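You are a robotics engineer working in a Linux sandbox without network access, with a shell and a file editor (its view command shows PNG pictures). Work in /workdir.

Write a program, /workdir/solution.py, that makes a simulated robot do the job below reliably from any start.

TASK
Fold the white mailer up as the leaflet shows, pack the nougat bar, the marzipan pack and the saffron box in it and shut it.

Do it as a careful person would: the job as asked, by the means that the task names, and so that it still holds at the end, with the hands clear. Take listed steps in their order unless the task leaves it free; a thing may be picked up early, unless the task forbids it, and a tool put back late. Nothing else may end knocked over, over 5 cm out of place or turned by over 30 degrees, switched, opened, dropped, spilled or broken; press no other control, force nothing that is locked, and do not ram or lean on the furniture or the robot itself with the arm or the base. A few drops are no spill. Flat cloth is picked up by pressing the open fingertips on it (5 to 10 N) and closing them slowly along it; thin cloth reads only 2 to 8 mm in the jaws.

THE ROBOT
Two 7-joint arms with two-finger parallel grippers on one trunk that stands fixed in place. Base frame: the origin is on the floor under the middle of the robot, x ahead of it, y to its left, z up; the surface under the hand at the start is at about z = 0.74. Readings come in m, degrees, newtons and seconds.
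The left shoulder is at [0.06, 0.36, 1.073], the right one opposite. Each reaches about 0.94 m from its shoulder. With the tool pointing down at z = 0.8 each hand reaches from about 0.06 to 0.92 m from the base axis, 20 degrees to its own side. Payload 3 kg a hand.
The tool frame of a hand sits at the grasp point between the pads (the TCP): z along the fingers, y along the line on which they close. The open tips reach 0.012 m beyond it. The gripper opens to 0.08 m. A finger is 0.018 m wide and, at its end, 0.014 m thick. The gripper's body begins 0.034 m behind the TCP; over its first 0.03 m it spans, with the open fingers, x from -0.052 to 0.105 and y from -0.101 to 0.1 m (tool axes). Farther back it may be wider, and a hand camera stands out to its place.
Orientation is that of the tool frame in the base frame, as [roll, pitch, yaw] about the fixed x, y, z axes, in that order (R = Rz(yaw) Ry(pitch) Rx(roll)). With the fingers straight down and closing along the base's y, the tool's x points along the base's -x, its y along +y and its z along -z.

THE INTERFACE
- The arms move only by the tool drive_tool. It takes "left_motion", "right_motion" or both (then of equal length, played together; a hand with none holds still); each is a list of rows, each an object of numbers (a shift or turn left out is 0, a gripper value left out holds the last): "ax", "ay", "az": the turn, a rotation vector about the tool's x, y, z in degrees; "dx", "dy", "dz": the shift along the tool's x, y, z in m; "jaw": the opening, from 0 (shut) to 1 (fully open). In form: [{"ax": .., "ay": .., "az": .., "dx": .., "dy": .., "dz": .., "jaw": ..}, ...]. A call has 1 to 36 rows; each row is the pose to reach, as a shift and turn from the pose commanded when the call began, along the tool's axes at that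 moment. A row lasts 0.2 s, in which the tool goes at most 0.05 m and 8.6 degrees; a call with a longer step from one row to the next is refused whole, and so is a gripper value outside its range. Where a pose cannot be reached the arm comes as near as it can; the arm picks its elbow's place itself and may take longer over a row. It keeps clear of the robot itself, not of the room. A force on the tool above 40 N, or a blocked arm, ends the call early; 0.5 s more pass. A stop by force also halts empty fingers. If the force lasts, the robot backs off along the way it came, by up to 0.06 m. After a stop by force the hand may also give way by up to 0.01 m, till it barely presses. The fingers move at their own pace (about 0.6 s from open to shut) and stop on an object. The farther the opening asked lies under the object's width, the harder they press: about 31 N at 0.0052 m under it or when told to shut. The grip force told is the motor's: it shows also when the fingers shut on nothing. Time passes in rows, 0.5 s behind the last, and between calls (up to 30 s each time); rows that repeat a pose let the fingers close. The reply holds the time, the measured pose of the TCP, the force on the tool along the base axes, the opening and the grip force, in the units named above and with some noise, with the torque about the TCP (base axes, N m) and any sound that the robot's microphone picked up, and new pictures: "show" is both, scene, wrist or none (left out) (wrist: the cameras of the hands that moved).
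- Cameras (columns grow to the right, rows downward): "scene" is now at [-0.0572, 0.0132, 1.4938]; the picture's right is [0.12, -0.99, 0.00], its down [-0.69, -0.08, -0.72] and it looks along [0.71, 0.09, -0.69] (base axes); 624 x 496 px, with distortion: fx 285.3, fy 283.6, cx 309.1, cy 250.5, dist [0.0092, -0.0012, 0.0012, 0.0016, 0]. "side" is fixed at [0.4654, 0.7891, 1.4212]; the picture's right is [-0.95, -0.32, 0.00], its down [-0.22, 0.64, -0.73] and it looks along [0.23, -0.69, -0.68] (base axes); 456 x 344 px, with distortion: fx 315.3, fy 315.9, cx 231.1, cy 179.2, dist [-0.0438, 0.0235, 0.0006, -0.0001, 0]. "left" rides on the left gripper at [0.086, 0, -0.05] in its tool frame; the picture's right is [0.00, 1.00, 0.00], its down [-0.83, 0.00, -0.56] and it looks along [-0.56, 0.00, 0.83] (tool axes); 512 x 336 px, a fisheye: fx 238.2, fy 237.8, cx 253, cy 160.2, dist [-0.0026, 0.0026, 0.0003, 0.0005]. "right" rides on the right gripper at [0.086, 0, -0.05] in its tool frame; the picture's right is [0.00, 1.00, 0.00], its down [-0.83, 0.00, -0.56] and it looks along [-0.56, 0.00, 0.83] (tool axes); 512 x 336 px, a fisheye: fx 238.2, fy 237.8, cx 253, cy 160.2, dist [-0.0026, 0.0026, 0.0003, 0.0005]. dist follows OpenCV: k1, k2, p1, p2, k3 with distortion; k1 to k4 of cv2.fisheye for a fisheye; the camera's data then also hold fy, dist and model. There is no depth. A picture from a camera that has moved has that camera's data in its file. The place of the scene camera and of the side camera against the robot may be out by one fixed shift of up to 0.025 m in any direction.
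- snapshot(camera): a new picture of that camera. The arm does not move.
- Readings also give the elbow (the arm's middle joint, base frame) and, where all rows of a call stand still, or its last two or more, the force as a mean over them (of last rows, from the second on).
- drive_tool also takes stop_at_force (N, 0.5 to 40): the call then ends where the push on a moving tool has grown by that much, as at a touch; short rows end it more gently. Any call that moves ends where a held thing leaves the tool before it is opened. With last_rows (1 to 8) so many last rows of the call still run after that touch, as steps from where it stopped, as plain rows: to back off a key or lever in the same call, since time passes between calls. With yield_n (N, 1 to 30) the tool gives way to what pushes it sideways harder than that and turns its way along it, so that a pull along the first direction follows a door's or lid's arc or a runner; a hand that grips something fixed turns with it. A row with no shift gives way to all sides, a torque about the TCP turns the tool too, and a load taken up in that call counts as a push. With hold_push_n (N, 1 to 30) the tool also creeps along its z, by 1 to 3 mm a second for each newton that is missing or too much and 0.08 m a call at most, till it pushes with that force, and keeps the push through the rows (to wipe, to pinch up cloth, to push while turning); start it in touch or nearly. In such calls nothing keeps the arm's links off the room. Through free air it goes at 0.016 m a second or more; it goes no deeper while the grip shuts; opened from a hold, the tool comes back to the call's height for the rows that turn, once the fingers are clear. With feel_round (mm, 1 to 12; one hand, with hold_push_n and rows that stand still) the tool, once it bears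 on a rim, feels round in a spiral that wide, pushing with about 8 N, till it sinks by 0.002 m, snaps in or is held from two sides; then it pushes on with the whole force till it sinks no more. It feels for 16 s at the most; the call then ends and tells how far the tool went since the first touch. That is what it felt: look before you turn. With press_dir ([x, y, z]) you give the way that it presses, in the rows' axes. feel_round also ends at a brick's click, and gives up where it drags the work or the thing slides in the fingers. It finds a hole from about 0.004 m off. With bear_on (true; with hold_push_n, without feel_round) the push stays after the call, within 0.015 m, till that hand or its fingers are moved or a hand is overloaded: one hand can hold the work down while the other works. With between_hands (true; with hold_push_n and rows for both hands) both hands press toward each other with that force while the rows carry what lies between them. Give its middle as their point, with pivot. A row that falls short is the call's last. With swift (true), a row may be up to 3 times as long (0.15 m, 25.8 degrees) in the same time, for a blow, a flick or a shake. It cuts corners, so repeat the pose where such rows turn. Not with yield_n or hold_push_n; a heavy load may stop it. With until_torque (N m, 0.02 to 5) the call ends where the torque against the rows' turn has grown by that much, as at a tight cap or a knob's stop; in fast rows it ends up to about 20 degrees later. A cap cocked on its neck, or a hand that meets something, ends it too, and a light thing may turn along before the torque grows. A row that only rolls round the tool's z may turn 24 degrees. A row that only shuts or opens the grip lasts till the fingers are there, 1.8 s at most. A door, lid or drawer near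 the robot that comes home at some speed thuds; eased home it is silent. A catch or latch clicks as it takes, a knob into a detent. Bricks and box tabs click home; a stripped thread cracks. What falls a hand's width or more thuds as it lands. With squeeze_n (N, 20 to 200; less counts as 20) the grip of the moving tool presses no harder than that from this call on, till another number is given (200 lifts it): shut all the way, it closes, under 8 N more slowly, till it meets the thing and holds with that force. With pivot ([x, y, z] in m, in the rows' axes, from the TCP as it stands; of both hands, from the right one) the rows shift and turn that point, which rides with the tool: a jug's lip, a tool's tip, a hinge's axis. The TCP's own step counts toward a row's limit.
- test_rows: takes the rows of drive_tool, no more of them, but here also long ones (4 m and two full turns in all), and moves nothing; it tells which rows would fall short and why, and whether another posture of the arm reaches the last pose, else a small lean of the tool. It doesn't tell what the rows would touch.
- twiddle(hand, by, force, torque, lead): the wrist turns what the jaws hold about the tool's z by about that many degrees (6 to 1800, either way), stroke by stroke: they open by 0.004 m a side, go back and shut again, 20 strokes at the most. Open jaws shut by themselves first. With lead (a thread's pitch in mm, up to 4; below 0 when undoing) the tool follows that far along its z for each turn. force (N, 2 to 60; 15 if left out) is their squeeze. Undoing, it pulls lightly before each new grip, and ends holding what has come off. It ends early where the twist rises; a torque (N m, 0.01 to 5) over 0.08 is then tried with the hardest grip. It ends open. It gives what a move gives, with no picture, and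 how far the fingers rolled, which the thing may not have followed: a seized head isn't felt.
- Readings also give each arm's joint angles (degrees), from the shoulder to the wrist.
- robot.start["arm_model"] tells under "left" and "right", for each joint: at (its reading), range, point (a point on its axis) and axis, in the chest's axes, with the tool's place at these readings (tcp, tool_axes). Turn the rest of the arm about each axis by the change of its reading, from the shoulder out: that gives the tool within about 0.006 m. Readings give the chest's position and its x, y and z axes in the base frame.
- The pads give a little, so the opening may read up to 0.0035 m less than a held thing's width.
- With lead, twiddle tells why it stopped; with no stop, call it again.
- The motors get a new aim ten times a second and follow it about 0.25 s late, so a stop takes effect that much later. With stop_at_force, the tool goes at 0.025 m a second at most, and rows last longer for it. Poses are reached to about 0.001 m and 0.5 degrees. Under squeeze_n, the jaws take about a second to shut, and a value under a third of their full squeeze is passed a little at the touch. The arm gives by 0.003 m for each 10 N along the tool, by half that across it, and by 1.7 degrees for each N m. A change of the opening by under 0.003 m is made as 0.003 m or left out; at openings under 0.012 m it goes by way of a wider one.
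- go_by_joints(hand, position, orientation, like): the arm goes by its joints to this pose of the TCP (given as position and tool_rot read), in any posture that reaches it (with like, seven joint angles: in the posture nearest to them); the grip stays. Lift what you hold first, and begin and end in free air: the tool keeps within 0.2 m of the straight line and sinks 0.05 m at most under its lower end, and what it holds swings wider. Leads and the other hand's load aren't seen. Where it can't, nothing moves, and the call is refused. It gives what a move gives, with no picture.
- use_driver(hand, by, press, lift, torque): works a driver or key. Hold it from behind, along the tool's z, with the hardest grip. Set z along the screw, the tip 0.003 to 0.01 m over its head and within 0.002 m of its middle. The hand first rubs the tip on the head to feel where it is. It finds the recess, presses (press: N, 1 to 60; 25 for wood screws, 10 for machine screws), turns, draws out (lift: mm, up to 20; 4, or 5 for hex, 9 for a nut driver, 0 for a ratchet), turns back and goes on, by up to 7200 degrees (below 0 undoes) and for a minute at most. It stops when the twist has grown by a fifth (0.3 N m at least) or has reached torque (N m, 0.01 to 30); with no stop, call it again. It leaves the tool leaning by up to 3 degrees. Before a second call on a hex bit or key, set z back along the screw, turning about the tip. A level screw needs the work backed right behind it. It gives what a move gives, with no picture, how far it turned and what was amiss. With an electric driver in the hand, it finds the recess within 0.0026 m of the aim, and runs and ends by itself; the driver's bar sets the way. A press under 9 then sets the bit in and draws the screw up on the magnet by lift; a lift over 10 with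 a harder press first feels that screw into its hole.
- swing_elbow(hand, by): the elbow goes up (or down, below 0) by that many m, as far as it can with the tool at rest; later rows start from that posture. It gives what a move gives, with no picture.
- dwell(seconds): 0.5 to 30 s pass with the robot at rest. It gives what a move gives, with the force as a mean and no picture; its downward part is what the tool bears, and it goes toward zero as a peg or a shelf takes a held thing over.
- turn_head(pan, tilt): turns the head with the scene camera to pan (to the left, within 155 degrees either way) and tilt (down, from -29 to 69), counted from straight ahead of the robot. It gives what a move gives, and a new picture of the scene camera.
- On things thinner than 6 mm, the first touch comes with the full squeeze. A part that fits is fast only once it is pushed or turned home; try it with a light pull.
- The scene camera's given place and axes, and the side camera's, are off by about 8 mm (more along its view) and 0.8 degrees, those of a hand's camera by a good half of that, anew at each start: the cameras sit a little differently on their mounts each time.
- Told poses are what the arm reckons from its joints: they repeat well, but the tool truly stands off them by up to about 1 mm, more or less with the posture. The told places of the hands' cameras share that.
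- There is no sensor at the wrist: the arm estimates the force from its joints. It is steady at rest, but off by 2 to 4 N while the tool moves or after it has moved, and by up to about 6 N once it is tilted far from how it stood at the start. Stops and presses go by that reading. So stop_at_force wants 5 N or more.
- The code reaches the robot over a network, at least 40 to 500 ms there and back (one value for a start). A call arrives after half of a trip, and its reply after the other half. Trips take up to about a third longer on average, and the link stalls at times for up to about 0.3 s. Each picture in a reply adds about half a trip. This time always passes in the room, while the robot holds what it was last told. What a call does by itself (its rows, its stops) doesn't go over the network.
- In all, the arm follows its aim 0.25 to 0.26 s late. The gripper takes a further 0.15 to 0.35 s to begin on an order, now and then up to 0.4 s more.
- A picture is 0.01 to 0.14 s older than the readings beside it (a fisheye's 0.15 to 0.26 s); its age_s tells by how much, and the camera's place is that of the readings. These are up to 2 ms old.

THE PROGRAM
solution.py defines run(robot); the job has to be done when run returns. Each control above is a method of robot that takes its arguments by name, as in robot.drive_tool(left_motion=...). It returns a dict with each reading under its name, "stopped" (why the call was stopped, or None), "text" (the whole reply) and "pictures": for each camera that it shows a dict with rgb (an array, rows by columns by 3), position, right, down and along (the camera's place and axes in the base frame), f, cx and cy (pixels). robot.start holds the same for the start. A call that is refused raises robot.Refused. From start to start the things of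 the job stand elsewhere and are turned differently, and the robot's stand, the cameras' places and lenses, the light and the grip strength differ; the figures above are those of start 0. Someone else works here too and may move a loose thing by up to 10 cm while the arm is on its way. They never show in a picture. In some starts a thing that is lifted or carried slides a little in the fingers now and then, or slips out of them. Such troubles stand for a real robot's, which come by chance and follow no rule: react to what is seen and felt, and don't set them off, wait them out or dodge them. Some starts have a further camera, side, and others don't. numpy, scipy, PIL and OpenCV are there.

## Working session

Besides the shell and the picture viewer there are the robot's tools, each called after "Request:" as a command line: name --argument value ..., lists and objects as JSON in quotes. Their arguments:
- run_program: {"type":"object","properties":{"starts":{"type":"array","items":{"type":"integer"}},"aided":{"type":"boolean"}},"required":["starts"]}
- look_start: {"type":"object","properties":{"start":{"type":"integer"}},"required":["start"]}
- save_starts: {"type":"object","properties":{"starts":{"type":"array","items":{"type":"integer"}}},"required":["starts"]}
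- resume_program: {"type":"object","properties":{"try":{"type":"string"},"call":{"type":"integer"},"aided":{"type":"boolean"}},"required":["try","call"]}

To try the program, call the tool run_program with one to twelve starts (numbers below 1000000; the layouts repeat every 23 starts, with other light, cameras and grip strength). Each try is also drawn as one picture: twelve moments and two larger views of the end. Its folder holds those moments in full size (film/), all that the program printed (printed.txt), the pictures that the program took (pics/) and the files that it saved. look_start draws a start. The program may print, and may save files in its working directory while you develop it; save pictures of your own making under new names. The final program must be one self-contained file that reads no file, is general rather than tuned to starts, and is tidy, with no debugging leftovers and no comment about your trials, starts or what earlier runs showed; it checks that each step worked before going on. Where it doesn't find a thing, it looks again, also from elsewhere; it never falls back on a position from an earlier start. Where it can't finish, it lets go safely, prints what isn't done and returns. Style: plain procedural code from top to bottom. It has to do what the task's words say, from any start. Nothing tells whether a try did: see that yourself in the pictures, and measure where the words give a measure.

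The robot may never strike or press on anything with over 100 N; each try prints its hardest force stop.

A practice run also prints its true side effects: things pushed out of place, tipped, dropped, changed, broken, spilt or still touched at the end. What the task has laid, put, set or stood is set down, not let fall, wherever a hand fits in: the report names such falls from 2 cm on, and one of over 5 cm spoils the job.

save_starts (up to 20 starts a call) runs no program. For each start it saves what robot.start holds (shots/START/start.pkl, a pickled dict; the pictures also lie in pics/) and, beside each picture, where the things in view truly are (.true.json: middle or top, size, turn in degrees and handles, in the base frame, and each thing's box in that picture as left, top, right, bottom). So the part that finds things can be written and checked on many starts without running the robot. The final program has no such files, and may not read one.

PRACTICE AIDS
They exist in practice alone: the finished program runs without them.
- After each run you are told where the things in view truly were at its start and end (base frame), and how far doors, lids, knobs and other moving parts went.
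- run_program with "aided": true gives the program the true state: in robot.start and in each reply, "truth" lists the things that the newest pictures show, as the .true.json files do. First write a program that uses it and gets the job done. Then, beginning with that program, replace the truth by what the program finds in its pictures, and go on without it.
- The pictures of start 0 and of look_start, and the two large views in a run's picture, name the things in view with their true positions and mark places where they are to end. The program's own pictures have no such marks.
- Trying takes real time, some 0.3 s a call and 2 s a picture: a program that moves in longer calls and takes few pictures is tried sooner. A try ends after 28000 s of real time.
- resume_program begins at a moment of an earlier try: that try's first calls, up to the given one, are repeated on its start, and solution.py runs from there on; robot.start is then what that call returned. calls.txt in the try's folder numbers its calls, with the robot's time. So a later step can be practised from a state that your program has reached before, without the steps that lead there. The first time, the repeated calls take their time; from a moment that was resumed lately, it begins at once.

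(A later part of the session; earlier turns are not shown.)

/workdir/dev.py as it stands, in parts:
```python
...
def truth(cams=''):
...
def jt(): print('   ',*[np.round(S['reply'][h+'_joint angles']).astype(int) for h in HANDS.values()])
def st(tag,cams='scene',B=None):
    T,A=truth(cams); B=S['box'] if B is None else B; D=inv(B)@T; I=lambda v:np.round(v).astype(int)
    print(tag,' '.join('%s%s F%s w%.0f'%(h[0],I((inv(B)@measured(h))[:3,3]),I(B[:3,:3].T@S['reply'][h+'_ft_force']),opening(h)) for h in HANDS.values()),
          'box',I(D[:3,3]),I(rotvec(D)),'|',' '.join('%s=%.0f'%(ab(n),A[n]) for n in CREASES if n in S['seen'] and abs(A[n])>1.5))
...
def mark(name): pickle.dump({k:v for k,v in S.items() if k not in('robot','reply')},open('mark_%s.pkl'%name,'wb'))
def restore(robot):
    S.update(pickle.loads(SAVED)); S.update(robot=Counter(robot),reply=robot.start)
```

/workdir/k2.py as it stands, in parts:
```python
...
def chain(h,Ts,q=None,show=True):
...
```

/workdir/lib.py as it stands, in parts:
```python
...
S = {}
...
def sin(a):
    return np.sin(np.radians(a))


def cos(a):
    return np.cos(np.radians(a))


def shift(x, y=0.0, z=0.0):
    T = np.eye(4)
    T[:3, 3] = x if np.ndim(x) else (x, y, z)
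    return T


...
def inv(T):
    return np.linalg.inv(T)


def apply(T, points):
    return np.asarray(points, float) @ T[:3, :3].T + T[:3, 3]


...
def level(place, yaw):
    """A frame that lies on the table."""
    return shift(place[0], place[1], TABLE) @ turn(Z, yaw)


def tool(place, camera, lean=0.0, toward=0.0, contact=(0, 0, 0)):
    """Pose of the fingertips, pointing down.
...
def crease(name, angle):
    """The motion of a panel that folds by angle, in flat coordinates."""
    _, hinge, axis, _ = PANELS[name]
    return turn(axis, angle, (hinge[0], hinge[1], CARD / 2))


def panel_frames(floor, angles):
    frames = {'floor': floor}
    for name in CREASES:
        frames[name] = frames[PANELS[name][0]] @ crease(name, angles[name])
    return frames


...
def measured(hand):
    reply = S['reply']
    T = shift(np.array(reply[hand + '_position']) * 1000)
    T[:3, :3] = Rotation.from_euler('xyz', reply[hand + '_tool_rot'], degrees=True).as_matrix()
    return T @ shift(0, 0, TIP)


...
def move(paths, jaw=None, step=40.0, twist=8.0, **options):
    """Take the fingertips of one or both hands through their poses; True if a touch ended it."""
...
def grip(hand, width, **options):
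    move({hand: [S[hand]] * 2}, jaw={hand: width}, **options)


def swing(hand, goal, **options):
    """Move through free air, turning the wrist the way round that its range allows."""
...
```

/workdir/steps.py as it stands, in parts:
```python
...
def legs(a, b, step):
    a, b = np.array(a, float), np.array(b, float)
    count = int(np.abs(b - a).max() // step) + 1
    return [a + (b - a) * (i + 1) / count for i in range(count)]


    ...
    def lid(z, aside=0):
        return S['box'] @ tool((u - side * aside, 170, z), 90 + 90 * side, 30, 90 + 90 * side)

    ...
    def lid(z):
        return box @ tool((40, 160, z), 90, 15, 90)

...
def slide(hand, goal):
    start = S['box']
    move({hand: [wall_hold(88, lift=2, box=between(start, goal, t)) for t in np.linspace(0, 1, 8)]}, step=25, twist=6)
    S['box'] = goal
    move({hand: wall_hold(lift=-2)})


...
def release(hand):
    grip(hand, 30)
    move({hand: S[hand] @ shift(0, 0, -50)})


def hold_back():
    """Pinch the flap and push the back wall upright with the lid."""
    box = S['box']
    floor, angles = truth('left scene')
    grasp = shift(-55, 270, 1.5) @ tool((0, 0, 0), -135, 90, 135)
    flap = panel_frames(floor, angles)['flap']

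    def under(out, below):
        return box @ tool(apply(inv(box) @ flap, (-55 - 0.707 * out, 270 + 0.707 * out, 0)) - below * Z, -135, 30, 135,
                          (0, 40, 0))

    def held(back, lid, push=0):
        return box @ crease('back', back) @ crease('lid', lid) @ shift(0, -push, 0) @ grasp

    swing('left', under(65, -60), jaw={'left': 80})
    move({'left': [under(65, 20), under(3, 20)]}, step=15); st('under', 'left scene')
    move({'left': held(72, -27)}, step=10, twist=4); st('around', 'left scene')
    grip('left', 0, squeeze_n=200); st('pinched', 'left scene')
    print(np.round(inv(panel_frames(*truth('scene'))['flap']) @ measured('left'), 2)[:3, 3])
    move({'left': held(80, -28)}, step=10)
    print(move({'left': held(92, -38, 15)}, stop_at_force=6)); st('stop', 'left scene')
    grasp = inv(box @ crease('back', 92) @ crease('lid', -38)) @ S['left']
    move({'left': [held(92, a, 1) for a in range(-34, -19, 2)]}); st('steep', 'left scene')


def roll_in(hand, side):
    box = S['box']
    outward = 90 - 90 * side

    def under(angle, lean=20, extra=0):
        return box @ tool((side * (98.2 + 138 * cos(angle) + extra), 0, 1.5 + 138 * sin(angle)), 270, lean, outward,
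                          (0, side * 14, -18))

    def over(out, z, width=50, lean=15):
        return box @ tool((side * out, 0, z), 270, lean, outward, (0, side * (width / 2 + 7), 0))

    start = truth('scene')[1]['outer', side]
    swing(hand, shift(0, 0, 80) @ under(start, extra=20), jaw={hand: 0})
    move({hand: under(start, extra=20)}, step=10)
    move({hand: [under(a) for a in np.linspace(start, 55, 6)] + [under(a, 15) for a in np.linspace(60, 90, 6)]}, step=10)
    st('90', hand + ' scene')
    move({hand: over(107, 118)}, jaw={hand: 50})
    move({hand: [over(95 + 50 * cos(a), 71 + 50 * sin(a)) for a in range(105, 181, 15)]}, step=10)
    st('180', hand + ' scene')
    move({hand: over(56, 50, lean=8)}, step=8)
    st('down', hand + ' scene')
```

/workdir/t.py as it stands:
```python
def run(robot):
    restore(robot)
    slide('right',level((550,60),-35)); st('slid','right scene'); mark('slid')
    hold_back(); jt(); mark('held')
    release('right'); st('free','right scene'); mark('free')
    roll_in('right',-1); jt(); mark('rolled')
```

View /workdir/runs/052_start2/film.png

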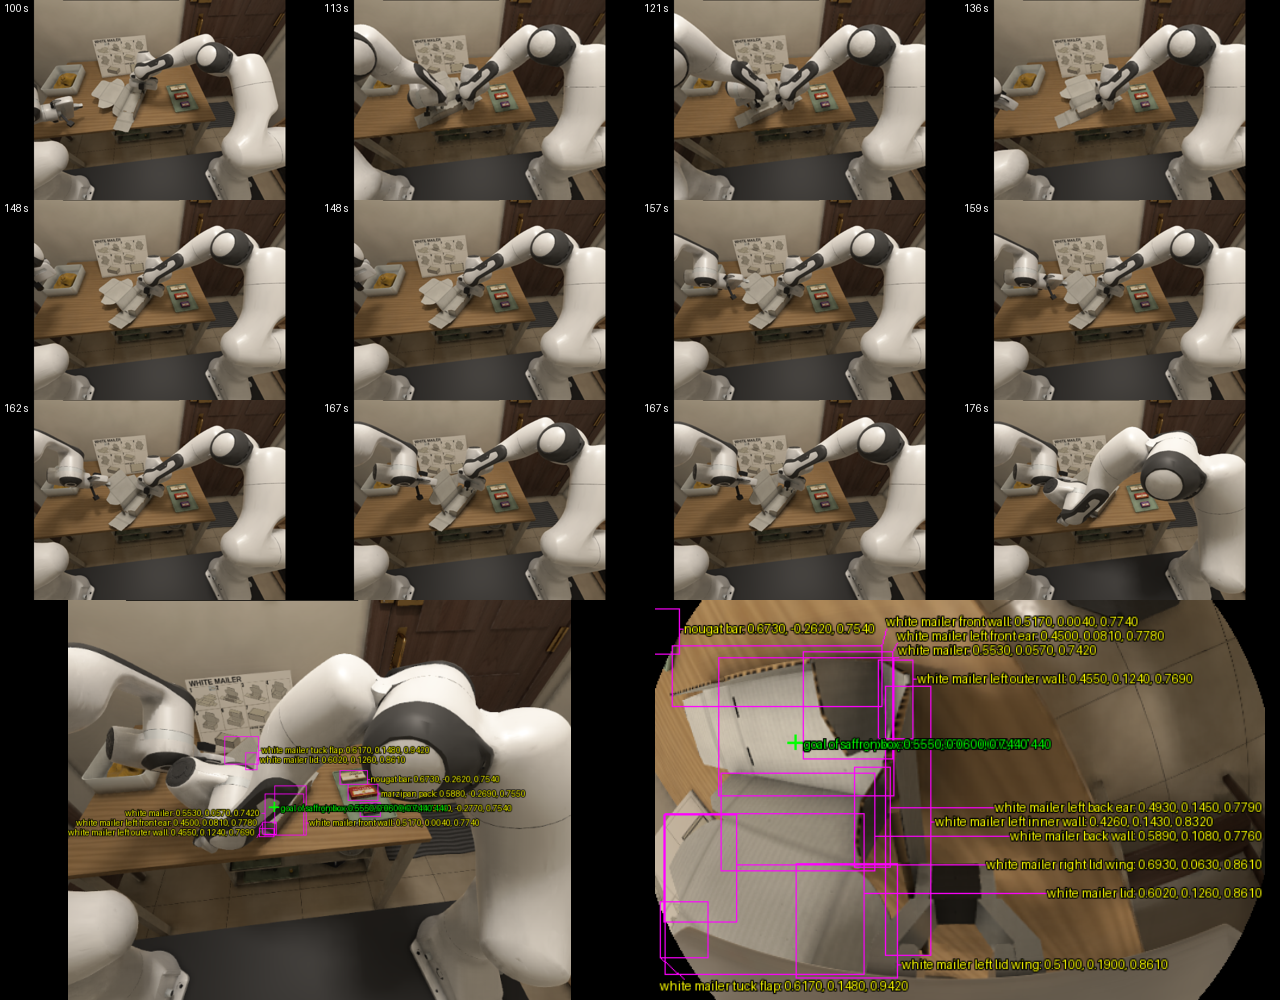

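```bash
cd /workdir && cat ik.py k2.py col.py; cat t043.py | tail -25; cat mont.py
```

```text
import pickle,numpy as np
from scipy.spatial.transform import Rotation as Rot
from scipy.optimize import least_squares
ST=pickle.load(open('/workdir/shots/2/start.pkl','rb')); M=ST['arm_model']; C=np.array([0,0,1.073])
def rod(a,t):
    K=np.array([[0,-a[2],a[1]],[a[2],0,-a[0]],[-a[1],a[0],0]]); return np.eye(3)+np.sin(t)*K+(1-np.cos(t))*K@K
def fk(h,q,pts=False):
    m=M[h]; R=np.eye(3); t=np.zeros(3); P=[];A=[]
    for i in range(7):
        p=np.array(m['point'][i]); a=np.array(m['axis'][i]); a=a/np.linalg.norm(a)
        P.append(R@p+t+C); A.append(R@a)
        r=rod(a,np.radians(q[i]-m['at'][i])); t=t+R@(p-r@p); R=R@r
    out=R@np.array(m['tcp'])+t+C, R@np.array(m['tool_axes']).T
    return out+(np.array(P),np.array(A)) if pts else out
def ik(h,pose,q0,n=60):
    lo,hi=np.array(M[h]['range']).T; q=np.array(q0,float); mid=(lo+hi)/2; half=(hi-lo)/2
    for it in range(n):
        p,R,P,A=fk(h,q,True)
        e=np.r_[pose[0]-p,0.2*Rot.from_matrix(pose[1]@R.T).as_rotvec()]
        J=np.vstack([np.cross(A,p-P).T,0.2*A.T])
        x=(q-mid)/half; g=-0.5*x**9; g[2]-=0.1*x[2]
        Ji=J.T@np.linalg.inv(J@J.T+1e-4*np.eye(6))
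        d=Ji@e+((np.eye(7)-Ji@J)@g if it<n-8 else 0)
        d*=min(1,0.3/np.abs(d).max()); q=np.clip(q+np.degrees(d),lo,hi)
    return q,np.linalg.norm(e)*1000
def chain(h,poses,q0=None,show=True):
    from base import lerp,nsteps
    q=np.array(q0 if q0 is not None else M[h]['at'],float); a=fk(h,q); worst=0
    for b in poses:
        n=nsteps(a,b,0.08,15)
        for i in range(n): q,e=ik(h,lerp(a,b,(i+1)/n),q,20 if i<n-1 else 40)
        a=b; worst=max(worst,e)
        if show: print(h,np.round(q).astype(int),'err %.1f'%e,'elbow',np.round(fk(h,q,True)[2][3],2),'wrist',np.round(fk(h,q,True)[2][4],2))
    return q,worst
import numpy as np, ik
exec(open('lib.py').read())
def wr(h,T):
    n=-T[:3,2]; r=T[:3,3]+222*n-np.array([60,360 if h=='left' else -360,1073]); a=r@n
    return np.hypot(a,np.sqrt(r@r-a*a)-88)
def chain(h,Ts,q=None,show=True):
    q=np.array(q if q is not None else ik.M[h]['at'],float); p,R=ik.fk(h,q); A=np.eye(4); A[:3,:3]=R; A[:3,3]=p*1000; A=A@shift(0,0,12); worst=0
    for T in Ts:
        n=int(max(np.linalg.norm(T[:3,3]-A[:3,3])/80,np.linalg.norm(rotvec(inv(A)@T))/15))+1
        for i in range(n):
            P=between(A,T,(i+1)/n)@shift(0,0,-12); q,e=ik.ik(h,(P[:3,3]/1000,P[:3,:3]),q,20 if i<n-1 else 40)
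        A=T; worst=max(worst,e)
        if show: print(h,np.round(q).astype(int),'err %.1f reach %.0f'%(e,wr(h,T)),'wrist',np.round(ik.fk(h,q,True)[2][4],2),'cam az %.0f'%heading(T))
    return q,worst
if __name__=='__main__':
  GA=tool((41,-97,1.5),0,90,-90)
  GB=shift(-105,193,1.5)@tool((0,0,0),-135,90,135); print(np.round(GB,2))
  for yaw in(-45,-20):
    B=level((530,80),yaw); PA=[];PB=[]
    for hh,e,F,b,L in((70,28,54,6,-2),(30,14,60,70,-20),(0,0,60,110,-55),(0,0,60,150,-90),(0,0,60,85,-43)):
        A={n:0 for n in CREASES}; A.update(front=F,back=b,lid=L); Fr=panel_frames(B@shift(0,0,hh)@turn(X,e,(0,-56.5,1.5)),A)
        PA.append(Fr['front']@GA); PB.append(Fr['wing',-1]@GB)
    chain('right',PA); chain('left',[tool((450,400,1000),90)]+PB)
import numpy as np,cv2
exec(open('lib.py').read()); exec(open('steps.py').read())
np.set_printoptions(precision=1,suppress=True,linewidth=200,legacy="1.25")
PTS={}
for n,(_,_,_,o) in PANELS.items():
    o=np.array(o,np.float32); g=np.mgrid[o[:,0].min():o[:,0].max():4,o[:,1].min():o[:,1].max():4].reshape(2,-1).T
    g=[p for p in g if cv2.pointPolygonTest(o,tuple(map(float,p)),False)>0]
    for a,b in zip(o,np.roll(o,-1,0)): g+=list(np.linspace(a,b,int(np.linalg.norm(a-b)/2)+2))
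    PTS[n]=np.c_[np.array(g),np.full(len(g),1.5)]
def parts(w):
    P={'body':[(-31,31,-101,101,-112,-46)],'block':[(-52,-31,-35,35,-102,-60)],'cam':[(31,105,-22,22,-85,-46)],'wrist':[(-44,44,-44,44,-260,-112)],'tip':[],'finger':[]}
    for s in(-1,1):
        for k,(x,a,b,z0,z1) in(('tip',(9,0,14,-18,0)),('finger',(10,2,16,-25,-18)),('finger',(10.5,8,28,-46,-25))):
            y=sorted((s*(w/2+a),s*(w/2+b))); P[k].append((-x,x,y[0],y[1],z0,z1))
    return P
def dist(p,b):
    b=np.array(b).reshape(3,2); q=np.abs(p-b.mean(1))-(b[:,1]-b[:,0])/2
    return (np.linalg.norm(np.maximum(q,0),axis=1)+np.minimum(q.max(1),0)).min()
def angs(**k):
    A={n:0. for n in CREASES}
    for n in CREASES:
        a={'front':'FW','back':'BW','lid':'L','flap':'TF'}[n] if isinstance(n,str) else 'lr'[n[1]>0]+''.join(w[0] for w in n[0].split()).upper()
        A[n]=k.get(a,0.)
    return A
def gap(T,w,A,names=None,which=None,floor=np.eye(4)):
    F=panel_frames(floor,A); out=[]
    for n in names or PANELS:
        p=apply(inv(T)@F[n],PTS[n])
        for k,bs in parts(w).items():
            if which is None or k in which: out.append((round(min(dist(p,b) for b in bs)-1.5,1),k,n))
    return sorted(out,key=lambda t:t[0])
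def low(T,w):
    return min((round(apply(T,[(x,y,z) for x in b[:2] for y in b[2:4] for z in b[4:]])[:,2].min(),1),k) for k,bs in parts(w).items() for b in bs)
def fine(Ts,step=3):
    o=[Ts[0]]
    for a,b in zip(Ts,Ts[1:]):
        n=int(max(np.linalg.norm(a[:3,3]-b[:3,3])/step,np.linalg.norm(rotvec(inv(a)@b))/3))+1; o+=[between(a,b,(i+1)/n) for i in range(n)]
    return o
def pushed(Ts,w,A,name,sign=1):
    """angles that a panel takes as the hand passes through Ts"""
    A=dict(A); out=[]; A0=A[name]
    for a,b in zip(Ts,Ts[1:]):
        for T in fine([a,b]):
            A[name]=sign*max(sign*A[name]-3,sign*A0)
            while gap(T,w,A,[name])[0][0]<0 and abs(A[name])<200: A[name]+=sign
        out.append(A[name])
    return np.array(out)
def show(Ts,w,As,skip=()):
    for T,A in zip(Ts,As): print(T[:3,3],low(T,w),[g for g in gap(T,w,A) if g[2] not in skip][:3])
def run(robot):
    init(robot); h,g='right','left'; s=-1
    B=S['box']=level((573,80),-20)
    def P(a,u=68,tilt=15,up=0,z=-1,roll=0):
        return B@shift(0,0,z)@turn(Y,roll,(s*98.2,0,0))@crease('front',a)@shift(u,-99-up,1.5)@turn(Z,tilt)@tool((0,0,0),0,90,-90)
    move({g:B@tool((-200,250,300),180)})
    move({h:[P(90,roll=s*r,z=0) for r in range(5,61,5)]}); st('roll','scene right')
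    move({h:[P(90,roll=s*r,z=0) for r in range(55,-1,-5)]+[P(90)]}); st('back','scene right')
    p0=truth('scene')[1]['outer',s]
    def C(p,lean=20,d=18,dr=0): return B@tool((s*(98.2+138*cos(p)+dr),0,1.5+138*sin(p)),270,lean,180,(0,-14,-d))
    swing(g,shift(0,0,80)@C(p0,dr=20)); move({g:C(p0,dr=20)},step=10)
    move({g:[C(p) for p in np.linspace(p0,55,6)]},step=10); st('55','left scene')
    move({g:[C(p,15) for p in np.linspace(60,90,6)]},step=10); st('90','left scene')
    def D(o,z,w=50,lean=15): return B@tool((s*o,0,z),270,lean,180,(0,-w/2-7,0))
    move({g:D(107,118)},jaw={g:50}); st('open','left scene')
    for ps in([105,120,135],[150,165,180]):
        move({g:[D(95+50*cos(p)+7*sin(p)**2*0,71+50*sin(p)) for p in ps]},step=10); st(str(ps[-1]),'left scene')
    move({g:D(56,50,lean=8)},step=8); st('down','left scene')
    move({g:B@tool((s*88,0,45),270)},jaw={g:35},step=4); st('35','left scene')
    move({g:B@tool((s*92,0,29),270)},jaw={g:25},step=4); st('25','left scene')
    move({g:B@tool((s*94,0,27),270)},jaw={g:15},step=4); st('15','left scene')
    grip(g,0,squeeze_n=25); print(S['reply']['text'][-200:]); st('shut','left scene')
    grip(g,40); st('open','left scene')
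import sys,cv2,numpy as np
# mont.py out cols scale rot files...
out,cols,sc,rot=sys.argv[1],int(sys.argv[2]),float(sys.argv[3]),int(sys.argv[4])
ims=[]
for f in sys.argv[5:]:
    i=cv2.imread(f)
    if rot and ('left' in f.split('/')[-1] or 'right' in f.split('/')[-1]): i=i[::-1,::-1]
    i=cv2.resize(i,None,fx=sc,fy=sc,interpolation=cv2.INTER_CUBIC if sc>1 else cv2.INTER_AREA)
    cv2.putText(i,f.split('/')[-1][:-4],(4,14),0,0.5,(0,255,255),1)
    ims.append(i)
h=max(i.shape[0] for i in ims); w=max(i.shape[1] for i in ims)
rows=(len(ims)+cols-1)//cols
M=np.zeros((rows*h,cols*w,3),np.uint8)
for k,i in enumerate(ims): M[k//cols*h:k//cols*h+i.shape[0],k%cols*w:k%cols*w+i.shape[1]]=i
cv2.imwrite(out,M)
```

```bash
cd /workdir && python3 - <<'E'
s=open('steps.py').read()
i=s.index('def hold_back():'); j=s.index('def roll_in(')
s=s[:i]+'''def hold_back():
    """Pinch the flap and push the back wall upright with the lid."""
    box = S['box']
    floor, angles = truth('left scene')
    grasp = shift(20, 268, 1.5) @ tool((0, 0, 0), 180, 90, 90)
    flap = panel_frames(floor, angles)['flap']

    def under(out, below):
        return box @ tool(apply(inv(box) @ flap, (20, 268 + out, 0)) - below * Z, 180, 30, 90, (0, 40, 0))

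    def held(back, lid, push=0):
        return box @ crease('back', back) @ crease('lid', lid) @ shift(0, -push, 0) @ grasp

    swing('left', under(65, -60), jaw={'left': 80})
    move({'left': [under(65, 20), under(3, 20)]}, step=15); st('under', 'left scene')
    move({'left': held(72, -27)}, step=10, twist=4)
    grip('left', 0, squeeze_n=200); st('pinched', 'left scene')
    print(np.round(inv(panel_frames(*truth('scene'))['flap']) @ measured('left'), 2)[:3, 3])
    move({'left': held(80, -28)}, step=10)
    print(move({'left': held(92, -38, 15)}, stop_at_force=6)); st('stop', 'left scene')
    grasp = inv(box @ crease('back', 92) @ crease('lid', -38)) @ S['left']
    move({'left': [held(92, a, 1) for a in range(-34, -19, 2)]}); st('steep', 'left scene')
    move({'left': held(92, -20, 4)}); st('press', 'left scene')


'''+s[j:]
s+='''

def click_in(hand, side):
    box = S['box']
    for out, z, width in ((88, 45, 35), (92, 29, 25), (94, 27, 15)):
        move({hand: box @ tool((side * out, 0, z), 270)}, jaw={hand: width}, step=4); st(str(width), hand + ' scene')
    grip(hand, 0, squeeze_n=25); print(S['reply']['text'][-200:]); st('shut', hand + ' scene')
'''
open('steps.py','w').write(s)
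open('t.py','w').write('''def run(robot):
    restore(robot)
    slide('right',level((565,30),-15)); st('slid','right scene'); mark('slid')
    hold_back(); jt(); mark('held')
    release('right'); st('free','right scene'); mark('free')
    roll_in('right',-1); jt(); mark('rolled')
''')
E
cat > k.py <<'E'
exec(open('k2.py').read().split("if __name__")[0])
B=level((565,30),-15); g=shift(20,268,1.5)@tool((0,0,0),180,90,90)
print(np.round(g,2)); print(np.round(tool((0,0,0),180,30,90),2))
L=[B@tool((20,330,130),180,30,90)]+[B@crease('back',b)@crease('lid',l)@g for b,l in((72,-27),(92,-38),(92,-20))]
chain('left',L)
R=[B@tool((-98.2-138*cos(a),0,138*sin(a)),270,l,180,(0,-14,-18)) for a,l in((17,20),(55,20),(90,15))]+[B@tool((-o,0,z),270,l,180,(0,-32,0)) for o,z,l in((107,118,15),(45,71,15),(56,50,8))]
chain('right',R)
for T in R: print(np.linalg.norm(apply(T,(0,0,-222))-apply(L[-1],(0,0,-222))))
E
python3 k.py; ./mk t.py 052 slid
```

```text
[[ -1.    0.   -0.   20. ]
 [  0.    0.   -1.  268. ]
 [ -0.   -1.   -0.    1.5]
 [  0.    0.    0.    1. ]]
[[-1.    0.   -0.    0.  ]
 [ 0.    0.87 -0.5   0.  ]
 [-0.   -0.5  -0.87  0.  ]
 [ 0.    0.    0.    1.  ]]
left [ -5  31  -1 104  33  61 -41] err 0.0 reach 559 wrist [0.62 0.42 1.09] cam az 165
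left [  0  26   4 110  48  65 -41] err 0.0 reach 525 wrist [0.6  0.33 1.1 ] cam az 165
left [  8  21   2 114  43  57 -32] err 0.0 reach 512 wrist [0.57 0.27 1.13] cam az 165
left [ 19  16   0 116  24  49 -12] err 0.0 reach 512 wrist [0.54 0.19 1.16] cam az 165
right [ 51  30   9 127 -57  28  35] err 0.0 reach 439 wrist [0.29 0.03 0.98] cam az -105
right [ 49  21   6 129 -45  30  19] err 0.0 reach 437 wrist [0.32 0.01 1.05] cam az -105
right [ 43  21   5 125 -31  31  -2] err 0.0 reach 467 wrist [ 0.38 -0.01  1.07] cam az -105
right [ 47  20   3 127 -31  30   2] err 0.0 reach 455 wrist [ 0.36 -0.01  1.06] cam az -105
right [ 44  30   1 121 -32  25  -2] err 0.0 reach 484 wrist [ 0.41 -0.02  1.01] cam az -105
right [ 39  32   5 120 -22  26 -11] err 0.0 reach 492 wrist [ 0.41 -0.02  1.  ] cam az -105
418.3219421751971
346.83015239482245
263.44512179386373
288.1594897399916
266.6700699198053
265.0044876238466
052_start2 call 103
```

Request:
resume_program --try "052_start2" --call 103 --aided true

```text
start 2: the program ran to its end; ended at 188 s after 42 calls; force stops 0; side effects: parcel flap is still touched; parcel left back ear is still touched; picture: runs/053_start2/film.png
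truly, at the start (base frame, m): white mailer middle [0.589, 0.194, 0.741], turned -89.0 degrees; nougat bar middle [0.673, -0.262, 0.754], turned -85.0 degrees; white mailer inside top [0.593, 0.194, 0.743], turned -89.0 degrees; marzipan pack middle [0.588, -0.269, 0.755], turned -85.0 degrees; saffron box middle [0.503, -0.277, 0.754], turned -85.0 degrees; goods tray middle [0.588, -0.269, 0.746], turned -85.0 degrees; white mailer front wall middle [0.5, 0.192, 0.741], turned to 0.0 degrees (shut 90.0, open 0.0); white mailer right outer wall middle [0.592, 0.062, 0.741], turned to -0.0 degrees (shut 90.0, open 0.0); white mailer right front ear middle [0.503, 0.072, 0.741], turned to -0.0 degrees (shut 90.0, open 0.0); white mailer back wall middle [0.68, 0.196, 0.741], turned to -0.0 degrees (shut 90.0, open 0.0); white mailer right wall top middle [0.593, 0.026, 0.741], turned to 0.0 degrees (shut 90.0, open 0.0); white mailer right back ear middle [0.681, 0.076, 0.741], turned to 0.0 degrees (shut 90.0, open 0.0); white mailer left outer wall middle [0.587, 0.326, 0.741], turned to -0.0 degrees (shut 90.0, open 0.0); white mailer left front ear middle [0.498, 0.313, 0.741], turned to -0.0 degrees (shut 90.0, open 0.0); white mailer right inner wall middle [0.594, -0.011, 0.741], turned to 0.0 degrees (shut 90.0, open 0.0); white mailer left back ear middle [0.676, 0.316, 0.741], turned to 0.0 degrees (shut 90.0, open 0.0)
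truly, at the end (base frame, m): white mailer middle [0.566, 0.025, 0.742], turned -15.0 degrees; nougat bar middle [0.673, -0.262, 0.754], turned -85.0 degrees; white mailer inside top [0.567, 0.029, 0.743], turned -15.0 degrees; marzipan pack middle [0.588, -0.269, 0.755], turned -85.0 degrees; saffron box middle [0.503, -0.277, 0.754], turned -85.0 degrees; white mailer tuck flap middle [0.596, 0.133, 0.937], turned to 4.8 degrees (shut 90.0, open 0.0); white mailer left back ear middle [0.47, 0.089, 0.775], turned to 53.1 degrees (shut 90.0, open 0.0); white mailer left front ear middle [0.461, 0.014, 0.779], turned to 80.9 degrees (shut 90.0, open 0.0); white mailer left outer wall middle [0.439, 0.06, 0.745], turned to 4.6 degrees (shut 90.0, open 0.0); white mailer left wall top middle [0.403, 0.069, 0.749], turned to 0.9 degrees (shut 90.0, open 0.0); white mailer left lid wing middle [0.48, 0.131, 0.86], turned to 0.9 degrees (shut 90.0, open 0.0); white mailer lid middle [0.587, 0.102, 0.859], turned to -24.4 degrees (shut 90.0, open 0.0); white mailer back wall middle [0.581, 0.08, 0.776], turned to 89.8 degrees (shut 90.0, open 0.0); white mailer front wall middle [0.549, -0.036, 0.775], turned to 78.5 degrees (shut 90.0, open 0.0); white mailer left inner wall middle [0.369, 0.079, 0.753], turned to 1.0 degrees (shut 90.0, open 0.0); white mailer right lid wing middle [0.695, 0.072, 0.858], turned to 0.1 degrees (shut 90.0, open 0.0)
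truly, parts that move: white mailer front wall turns from 90 (shut) to 0 (open) degrees: 0 at the start, 0 to 90.3 on the way, 78.5 at the end; white mailer right outer wall turns from 90 (shut) to 0 (open) degrees: -0 at the start, -0 to 2.4 on the way, 0.6 at the end; white mailer right front ear turns from 90 (shut) to 0 (open) degrees: -0 at the start, -0.9 to -0 on the way, -0.9 at the end; white mailer back wall turns from 90 (shut) to 0 (open) degrees: -0 at the start, -0 to 91 on the way, 89.8 at the end; white mailer right wall top turns from 90 (shut) to 0 (open) degrees: 0 at the start, 0 to 1.2 on the way, 1.2 at the end; white mailer right back ear turns from 90 (shut) to 0 (open) degrees: 0 at the start, 0 to 0.7 on the way, 0.7 at the end; white mailer left outer wall turns from 90 (shut) to 0 (open) degrees: -0 at the start, -0 to 17.1 on the way, 4.6 at the end; white mailer left front ear turns from 90 (shut) to 0 (open) degrees: -0 at the start, -0 to 80.9 on the way, 80.9 at the end
slid l[-207  441  270] F[ 1  2 -3] w0 r[ 69 -57  44] F[ 0 -2  6] w3 box [-2  0  3] [0 2 0] | FW=90 BW=50 lFE=81 lBE=61 lO=17 rO=2
under l[ 20 211  82] F[ 1  2 -1] w80 r[ 69 -57  44] F[ 0 -1  6] w3 box [-1  0  3] [0 1 0] | FW=90 BW=50 L=-38 rO=2
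pinched l[ 20 179 168] F[ 1  0 -2] w3 r[ 69 -57  44] F[-2 -1  6] w3 box [-1  0  2] [0 1 0] | FW=90 BW=72 L=-28
[ 17.3 266.6   1.1]
True
stop l[ 20 150 181] F[-2  4  2] w3 r[ 69 -57  43] F[ 1 -1  0] w3 box [-1  0  1] [0 1 0] | FW=90 BW=87 L=-37 TF=2
steep l[ 20 110 203] F[-3  3  2] w3 r[ 69 -57  43] F[ 2 -2 -1] w3 box [-1  0  2] [0 1 0] | FW=90 BW=90 L=-22 TF=2
press l[ 20 110 203] F[-4  3  4] w3 r[ 69 -57  43] F[ 2 -3 -1] w3 box [-1  0  2] [0 1 0] | FW=90 BW=91 L=-24 TF=3
    [  3  17  16 116  21  48 -11] [  -5   52   38   94  -25   56 -124]
free l[ 20 109 201] F[-3  4  4] w3 r[ 81 -57  92] F[ 0 -2 -1] w30 box [ 1 -3  1] [0 1 0] | FW=79 BW=90 L=-25 TF=4
90 l[ 20 110 200] F[-1  1  3] w3 r[-106    0  119] F[ 0 -1  0] w0 box [ 2 -4  1] [0 0 0] | FW=79 BW=90 L=-25 TF=5 lFE=81 lBE=59 lO=5
180 l[ 20 110 200] F[0 1 2] w3 r[-75   0  63] F[ 0 -1  0] w50 box [ 2 -4  1] [0 0 0] | FW=79 BW=90 L=-24 TF=5 lFE=81 lBE=59 lO=5
down l[ 20 110 200] F[1 1 1] w3 r[-87   0  47] F[ 0 -2 -1] w50 box [ 2 -4  1] [0 0 0] | FW=78 BW=90 L=-24 TF=5 lFE=81 lBE=53 lO=5
    [  3  17  16 116  20  48 -11] [ 31  32  14 119 -32  28  -4]
```

```bash
cd /workdir && ls runs/053_start2/film runs/053_start2/pics | grep -v json | tr '\n' ' '; tail -22 runs/053_start2/calls.txt | tr '\n' ';'
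```

```text
runs/053_start2/film: 00_145s.png 01_148s.png 02_152s.png 03_158s.png 04_163s.png 05_166s.png 06_169s.png 07_171s.png 08_182s.png 09_183s.png 10_188s.png 11_188s.png  runs/053_start2/pics: 127_scene.png 130_right.png 131_scene.png 132_left.png 133_scene.png 136_left.png 137_scene.png 140_left.png 141_scene.png 142_scene.png 145_left.png 146_scene.png 148_left.png 149_scene.png 151_left.png 152_scene.png 155_right.png 156_scene.png 157_scene.png 162_right.png 163_scene.png 166_right.png 167_scene.png 169_right.png 170_scene.png 124 168.0 s snapshot;125 168.1 s snapshot;126 168.8 s drive_tool;127 168.9 s snapshot;128 169.0 s snapshot;129 170.3 s drive_tool;130 171.3 s drive_tool;131 171.3 s snapshot;132 171.4 s snapshot;133 171.5 s snapshot;134 174.5 s drive_tool;135 176.8 s drive_tool;136 182.4 s drive_tool;137 182.4 s snapshot;138 182.5 s snapshot;139 183.9 s drive_tool;140 187.0 s drive_tool;141 187.1 s snapshot;142 187.1 s snapshot;143 188.3 s drive_tool;144 188.4 s snapshot;145 188.5 s snapshot;
```

View /workdir/runs/053_start2/film.png

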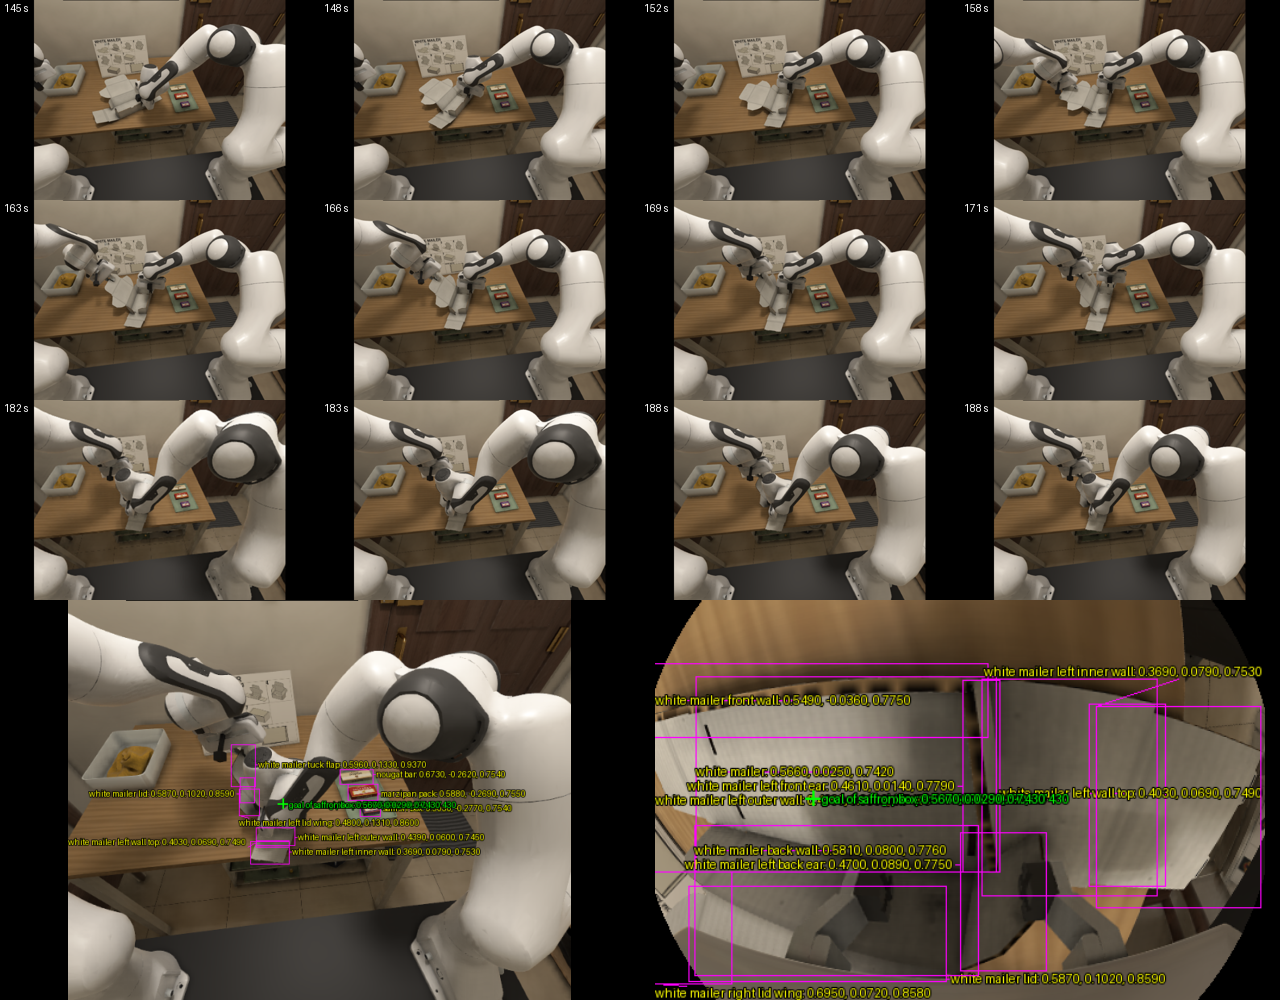

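```bash
cd /workdir
python3 - <<'E'
s=open('steps.py').read()
i=s.index('def hold_back():')
s=s[:i]+'''def lid_hold(back, lid, push=0):
    return S['box'] @ crease('back', back) @ crease('lid', lid) @ shift(0, -push, 0) @ S['grasp']


def take_flap():
    """Pinch the flap, so that the lid steers the back wall."""
    box = S['box']
    floor, angles = truth('left scene')
    S['grasp'] = shift(45, 268, 1.5) @ tool((0, 0, 0), 170, 90, 80)
    flap = panel_frames(floor, angles)['flap']

    def under(out, below):
        return box @ tool(apply(inv(box) @ flap, (45 + 0.17 * out, 268 + out, 0)) - below * Z, 170, 30, 80, (0, 40, 0))

    swing('left', under(65, -60), jaw={'left': 80})
    move({'left': [under(65, 20), under(3, 20)]}, step=15)
    move({'left': lid_hold(72, -27)}, step=10, twist=4)
    grip('left', 0, squeeze_n=200); st('pinched', 'left scene')
    print(np.round(inv(panel_frames(*truth('scene'))['flap']) @ measured('left'), 2)[:3, 3])


def stand_back():
    move({'left': [lid_hold(*k) for k in legs((72, -27), (92, -12), 3)]}, step=10)


def raise_side(hand, side):
    box = S['box']
    outward = 90 - 90 * side

    def under(angle, lean=20, extra=0):
        return box @ tool((side * (98.2 + 138 * cos(angle) + extra), -5, 1.5 + 138 * sin(angle)), 270, lean, outward,
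                          (0, side * 14, -18))

    start = truth('scene')[1]['outer', side]
    swing(hand, shift(0, 0, 80) @ under(start, extra=20), jaw={hand: 0})
    move({hand: under(start, extra=20)}, step=10)
    move({hand: [under(a) for a in np.linspace(start, 55, 6)] + [under(a, 15) for a in np.linspace(60, 90, 6)]}, step=10)
    st('90', hand + ' scene')


def roll_in(hand, side):
    box = S['box']
    outward = 90 - 90 * side

    def over(out, z, width=50, lean=15):
        return box @ tool((side * out, -5, z), 270, lean, outward, (0, side * (width / 2 + 7), 0))

    move({hand: over(107, 118)}, jaw={hand: 50})
    for angles in ((105, 120, 135), (150, 165, 180)):
        move({hand: [over(95 + 50 * cos(a), 71 + 50 * sin(a)) for a in angles]}, step=10)
        st(str(angles[-1]), hand + ' scene')
    move({hand: over(56, 50, lean=8)}, step=8)
    st('down', hand + ' scene')


def click_in(hand, side):
    box = S['box']
    for out, z, width in ((88, 45, 35), (92, 29, 25), (94, 27, 15)):
        move({hand: box @ tool((side * out, -5, z), 270)}, jaw={hand: width}, step=4); st(str(width), hand + ' scene')
    grip(hand, 0, squeeze_n=25); print(S['reply']['text'][-200:]); st('shut', hand + ' scene')
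'''
open('steps.py','w').write(s)
open('t.py','w').write('''def run(robot):
    restore(robot)
    take_flap(); jt(); mark('held')
    release('right'); st('free','right scene'); mark('free')
    raise_side('right',-1); mark('raised')
    stand_back(); st('stood','right scene'); jt(); mark('stood')
    roll_in('right',-1); jt(); mark('rolled')
''')
E
./mk t.py 053 slid
```

```text
053_start2 call 107
```

Request:
resume_program --try "053_start2" --call 107 --aided true

```text
start 2: the program ran to its end; ended at 188 s after 32 calls; force stops 0; side effects: parcel flap is still touched; parcel left inner is still touched; picture: runs/054_start2/film.png
truly, at the start (base frame, m): white mailer middle [0.589, 0.194, 0.741], turned -89.0 degrees; nougat bar middle [0.673, -0.262, 0.754], turned -85.0 degrees; white mailer inside top [0.593, 0.194, 0.743], turned -89.0 degrees; marzipan pack middle [0.588, -0.269, 0.755], turned -85.0 degrees; saffron box middle [0.503, -0.277, 0.754], turned -85.0 degrees; goods tray middle [0.588, -0.269, 0.746], turned -85.0 degrees; white mailer front wall middle [0.5, 0.192, 0.741], turned to 0.0 degrees (shut 90.0, open 0.0); white mailer right outer wall middle [0.592, 0.062, 0.741], turned to -0.0 degrees (shut 90.0, open 0.0); white mailer right front ear middle [0.503, 0.072, 0.741], turned to -0.0 degrees (shut 90.0, open 0.0); white mailer back wall middle [0.68, 0.196, 0.741], turned to -0.0 degrees (shut 90.0, open 0.0); white mailer right wall top middle [0.593, 0.026, 0.741], turned to 0.0 degrees (shut 90.0, open 0.0); white mailer right back ear middle [0.681, 0.076, 0.741], turned to 0.0 degrees (shut 90.0, open 0.0); white mailer left outer wall middle [0.587, 0.326, 0.741], turned to -0.0 degrees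 (shut 90.0, open 0.0); white mailer left front ear middle [0.498, 0.313, 0.741], turned to -0.0 degrees (shut 90.0, open 0.0); white mailer right inner wall middle [0.594, -0.011, 0.741], turned to 0.0 degrees (shut 90.0, open 0.0); white mailer left back ear middle [0.676, 0.316, 0.741], turned to 0.0 degrees (shut 90.0, open 0.0)
truly, at the end (base frame, m): white mailer middle [0.567, 0.024, 0.742], turned -15.0 degrees; nougat bar middle [0.673, -0.262, 0.754], turned -85.0 degrees; white mailer inside top [0.568, 0.028, 0.744], turned -15.0 degrees; marzipan pack middle [0.588, -0.269, 0.755], turned -85.0 degrees; saffron box middle [0.503, -0.277, 0.754], turned -85.0 degrees; white mailer left wall top middle [0.472, 0.048, 0.811], turned to 63.2 degrees (shut 90.0, open 0.0); white mailer left inner wall middle [0.5, 0.041, 0.792], turned to 67.3 degrees (shut 90.0, open 0.0); white mailer left outer wall middle [0.471, 0.049, 0.776], turned to 87.8 degrees (shut 90.0, open 0.0); white mailer left back ear middle [0.483, 0.077, 0.774], turned to 89.4 degrees (shut 90.0, open 0.0); white mailer left front ear middle [0.465, 0.01, 0.779], turned to 88.9 degrees (shut 90.0, open 0.0); white mailer tuck flap middle [0.588, 0.105, 0.946], turned to 2.5 degrees (shut 90.0, open 0.0); white mailer left lid wing middle [0.476, 0.117, 0.863], turned to -0.6 degrees (shut 90.0, open 0.0); white mailer lid middle [0.584, 0.088, 0.863], turned to -14.2 degrees (shut 90.0, open 0.0); white mailer back wall middle [0.581, 0.077, 0.776], turned to 91.0 degrees (shut 90.0, open 0.0); white mailer front wall middle [0.551, -0.038, 0.774], turned to 77.1 degrees (shut 90.0, open 0.0); white mailer right lid wing middle [0.692, 0.06, 0.863], turned to 0.1 degrees (shut 90.0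, open 0.0)
truly, parts that move: white mailer front wall turns from 90 (shut) to 0 (open) degrees: 0 at the start, 0 to 90.3 on the way, 77.1 at the end; white mailer right outer wall turns from 90 (shut) to 0 (open) degrees: -0 at the start, -0 to 2.4 on the way, 0.8 at the end; white mailer right front ear turns from 90 (shut) to 0 (open) degrees: -0 at the start, -0.9 to -0 on the way, -0.9 at the end; white mailer back wall turns from 90 (shut) to 0 (open) degrees: -0 at the start, -0 to 92.4 on the way, 91 at the end; white mailer right wall top turns from 90 (shut) to 0 (open) degrees: 0 at the start, 0 to 1.2 on the way, 1.2 at the end; white mailer right back ear turns from 90 (shut) to 0 (open) degrees: 0 at the start, 0 to 0.7 on the way, 0.7 at the end; white mailer left outer wall turns from 90 (shut) to 0 (open) degrees: -0 at the start, -0 to 90.4 on the way, 87.8 at the end; white mailer left front ear turns from 90 (shut) to 0 (open) degrees: -0 at the start, -0 to 96 on the way, 88.9 at the end
pinched l[ 45 180 168] F[-1  1 -1] w3 r[ 69 -57  43] F[ 0 -2  5] w3 box [-1  0  2] [0 1 0] | FW=90 BW=72 L=-28 lFE=81
[ 42.3 267.4   1.5]
    [-11  36  18  96  33  73 -30] [  -5   52   38   94  -24   56 -124]
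free l[ 45 180 168] F[-1  3 -1] w3 r[ 82 -57  90] F[ 0 -1  0] w30 box [-1  1  1] [ 0  1 -1] | FW=79 BW=72 L=-28
90 l[ 45 180 168] F[-1  1 -1] w3 r[-107   -6  119] F[-1  0  0] w0 box [3 1 1] [0 0 0] | FW=77 BW=72 L=-28 lFE=88 lBE=88 lO=85 lT=8 lI=7
stood l[ 46  80 211] F[ 0  1 -2] w3 r[-107   -6  119] F[0 0 0] w0 box [ 4 -2  1] [1 0 1] | FW=77 BW=92 L=-15 TF=2 lFE=88 lBE=89 lO=87 lT=5 lI=5
    [11 26 13 99  6 64  4] [ 34  20  13 126 -34  31   0]
135 l[ 46  80 211] F[ 1  1 -1] w3 r[-91  -6  99] F[-2 -1  0] w50 box [ 5 -5  1] [1 0 1] | FW=77 BW=92 L=-15 TF=2 lFE=92 lBE=90 lO=90 lT=34 lI=14
180 l[ 45  80 210] F[ 0  1 -2] w3 r[-76  -5  65] F[-1 -1  3] w50 box [ 5 -6  0] [0 0 1] | FW=77 BW=92 L=-14 TF=2 lFE=96 lBE=90 lO=90 lT=63 lI=30
down l[ 45  79 210] F[-3  2 -2] w3 r[-87  -6  47] F[2 0 2] w51 box [ 4 -5  1] [0 0 0] | FW=77 BW=91 L=-14 TF=2 lFE=89 lBE=89 lO=88 lT=63 lI=67
    [11 26 13 99  6 65  4] [ 29  32  14 120 -32  28  -6]
```

```bash
cd /workdir && cat > t.py <<'E'
def run(robot):
    restore(robot)
    click_in('right',-1); mark('shut')
    grip('right',40); st('open','right scene')
E
./mk t.py 054 rolled; ls runs/054_start2/pics/*.png | tail -4; python3 mont.py m.png 2 1.3 1 $(ls runs/054_start2/pics/*right.png | tail -2)
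```

```text
054_start2 call 139
runs/054_start2/pics/162_right.png
runs/054_start2/pics/163_scene.png
runs/054_start2/pics/165_right.png
runs/054_start2/pics/166_scene.png
```

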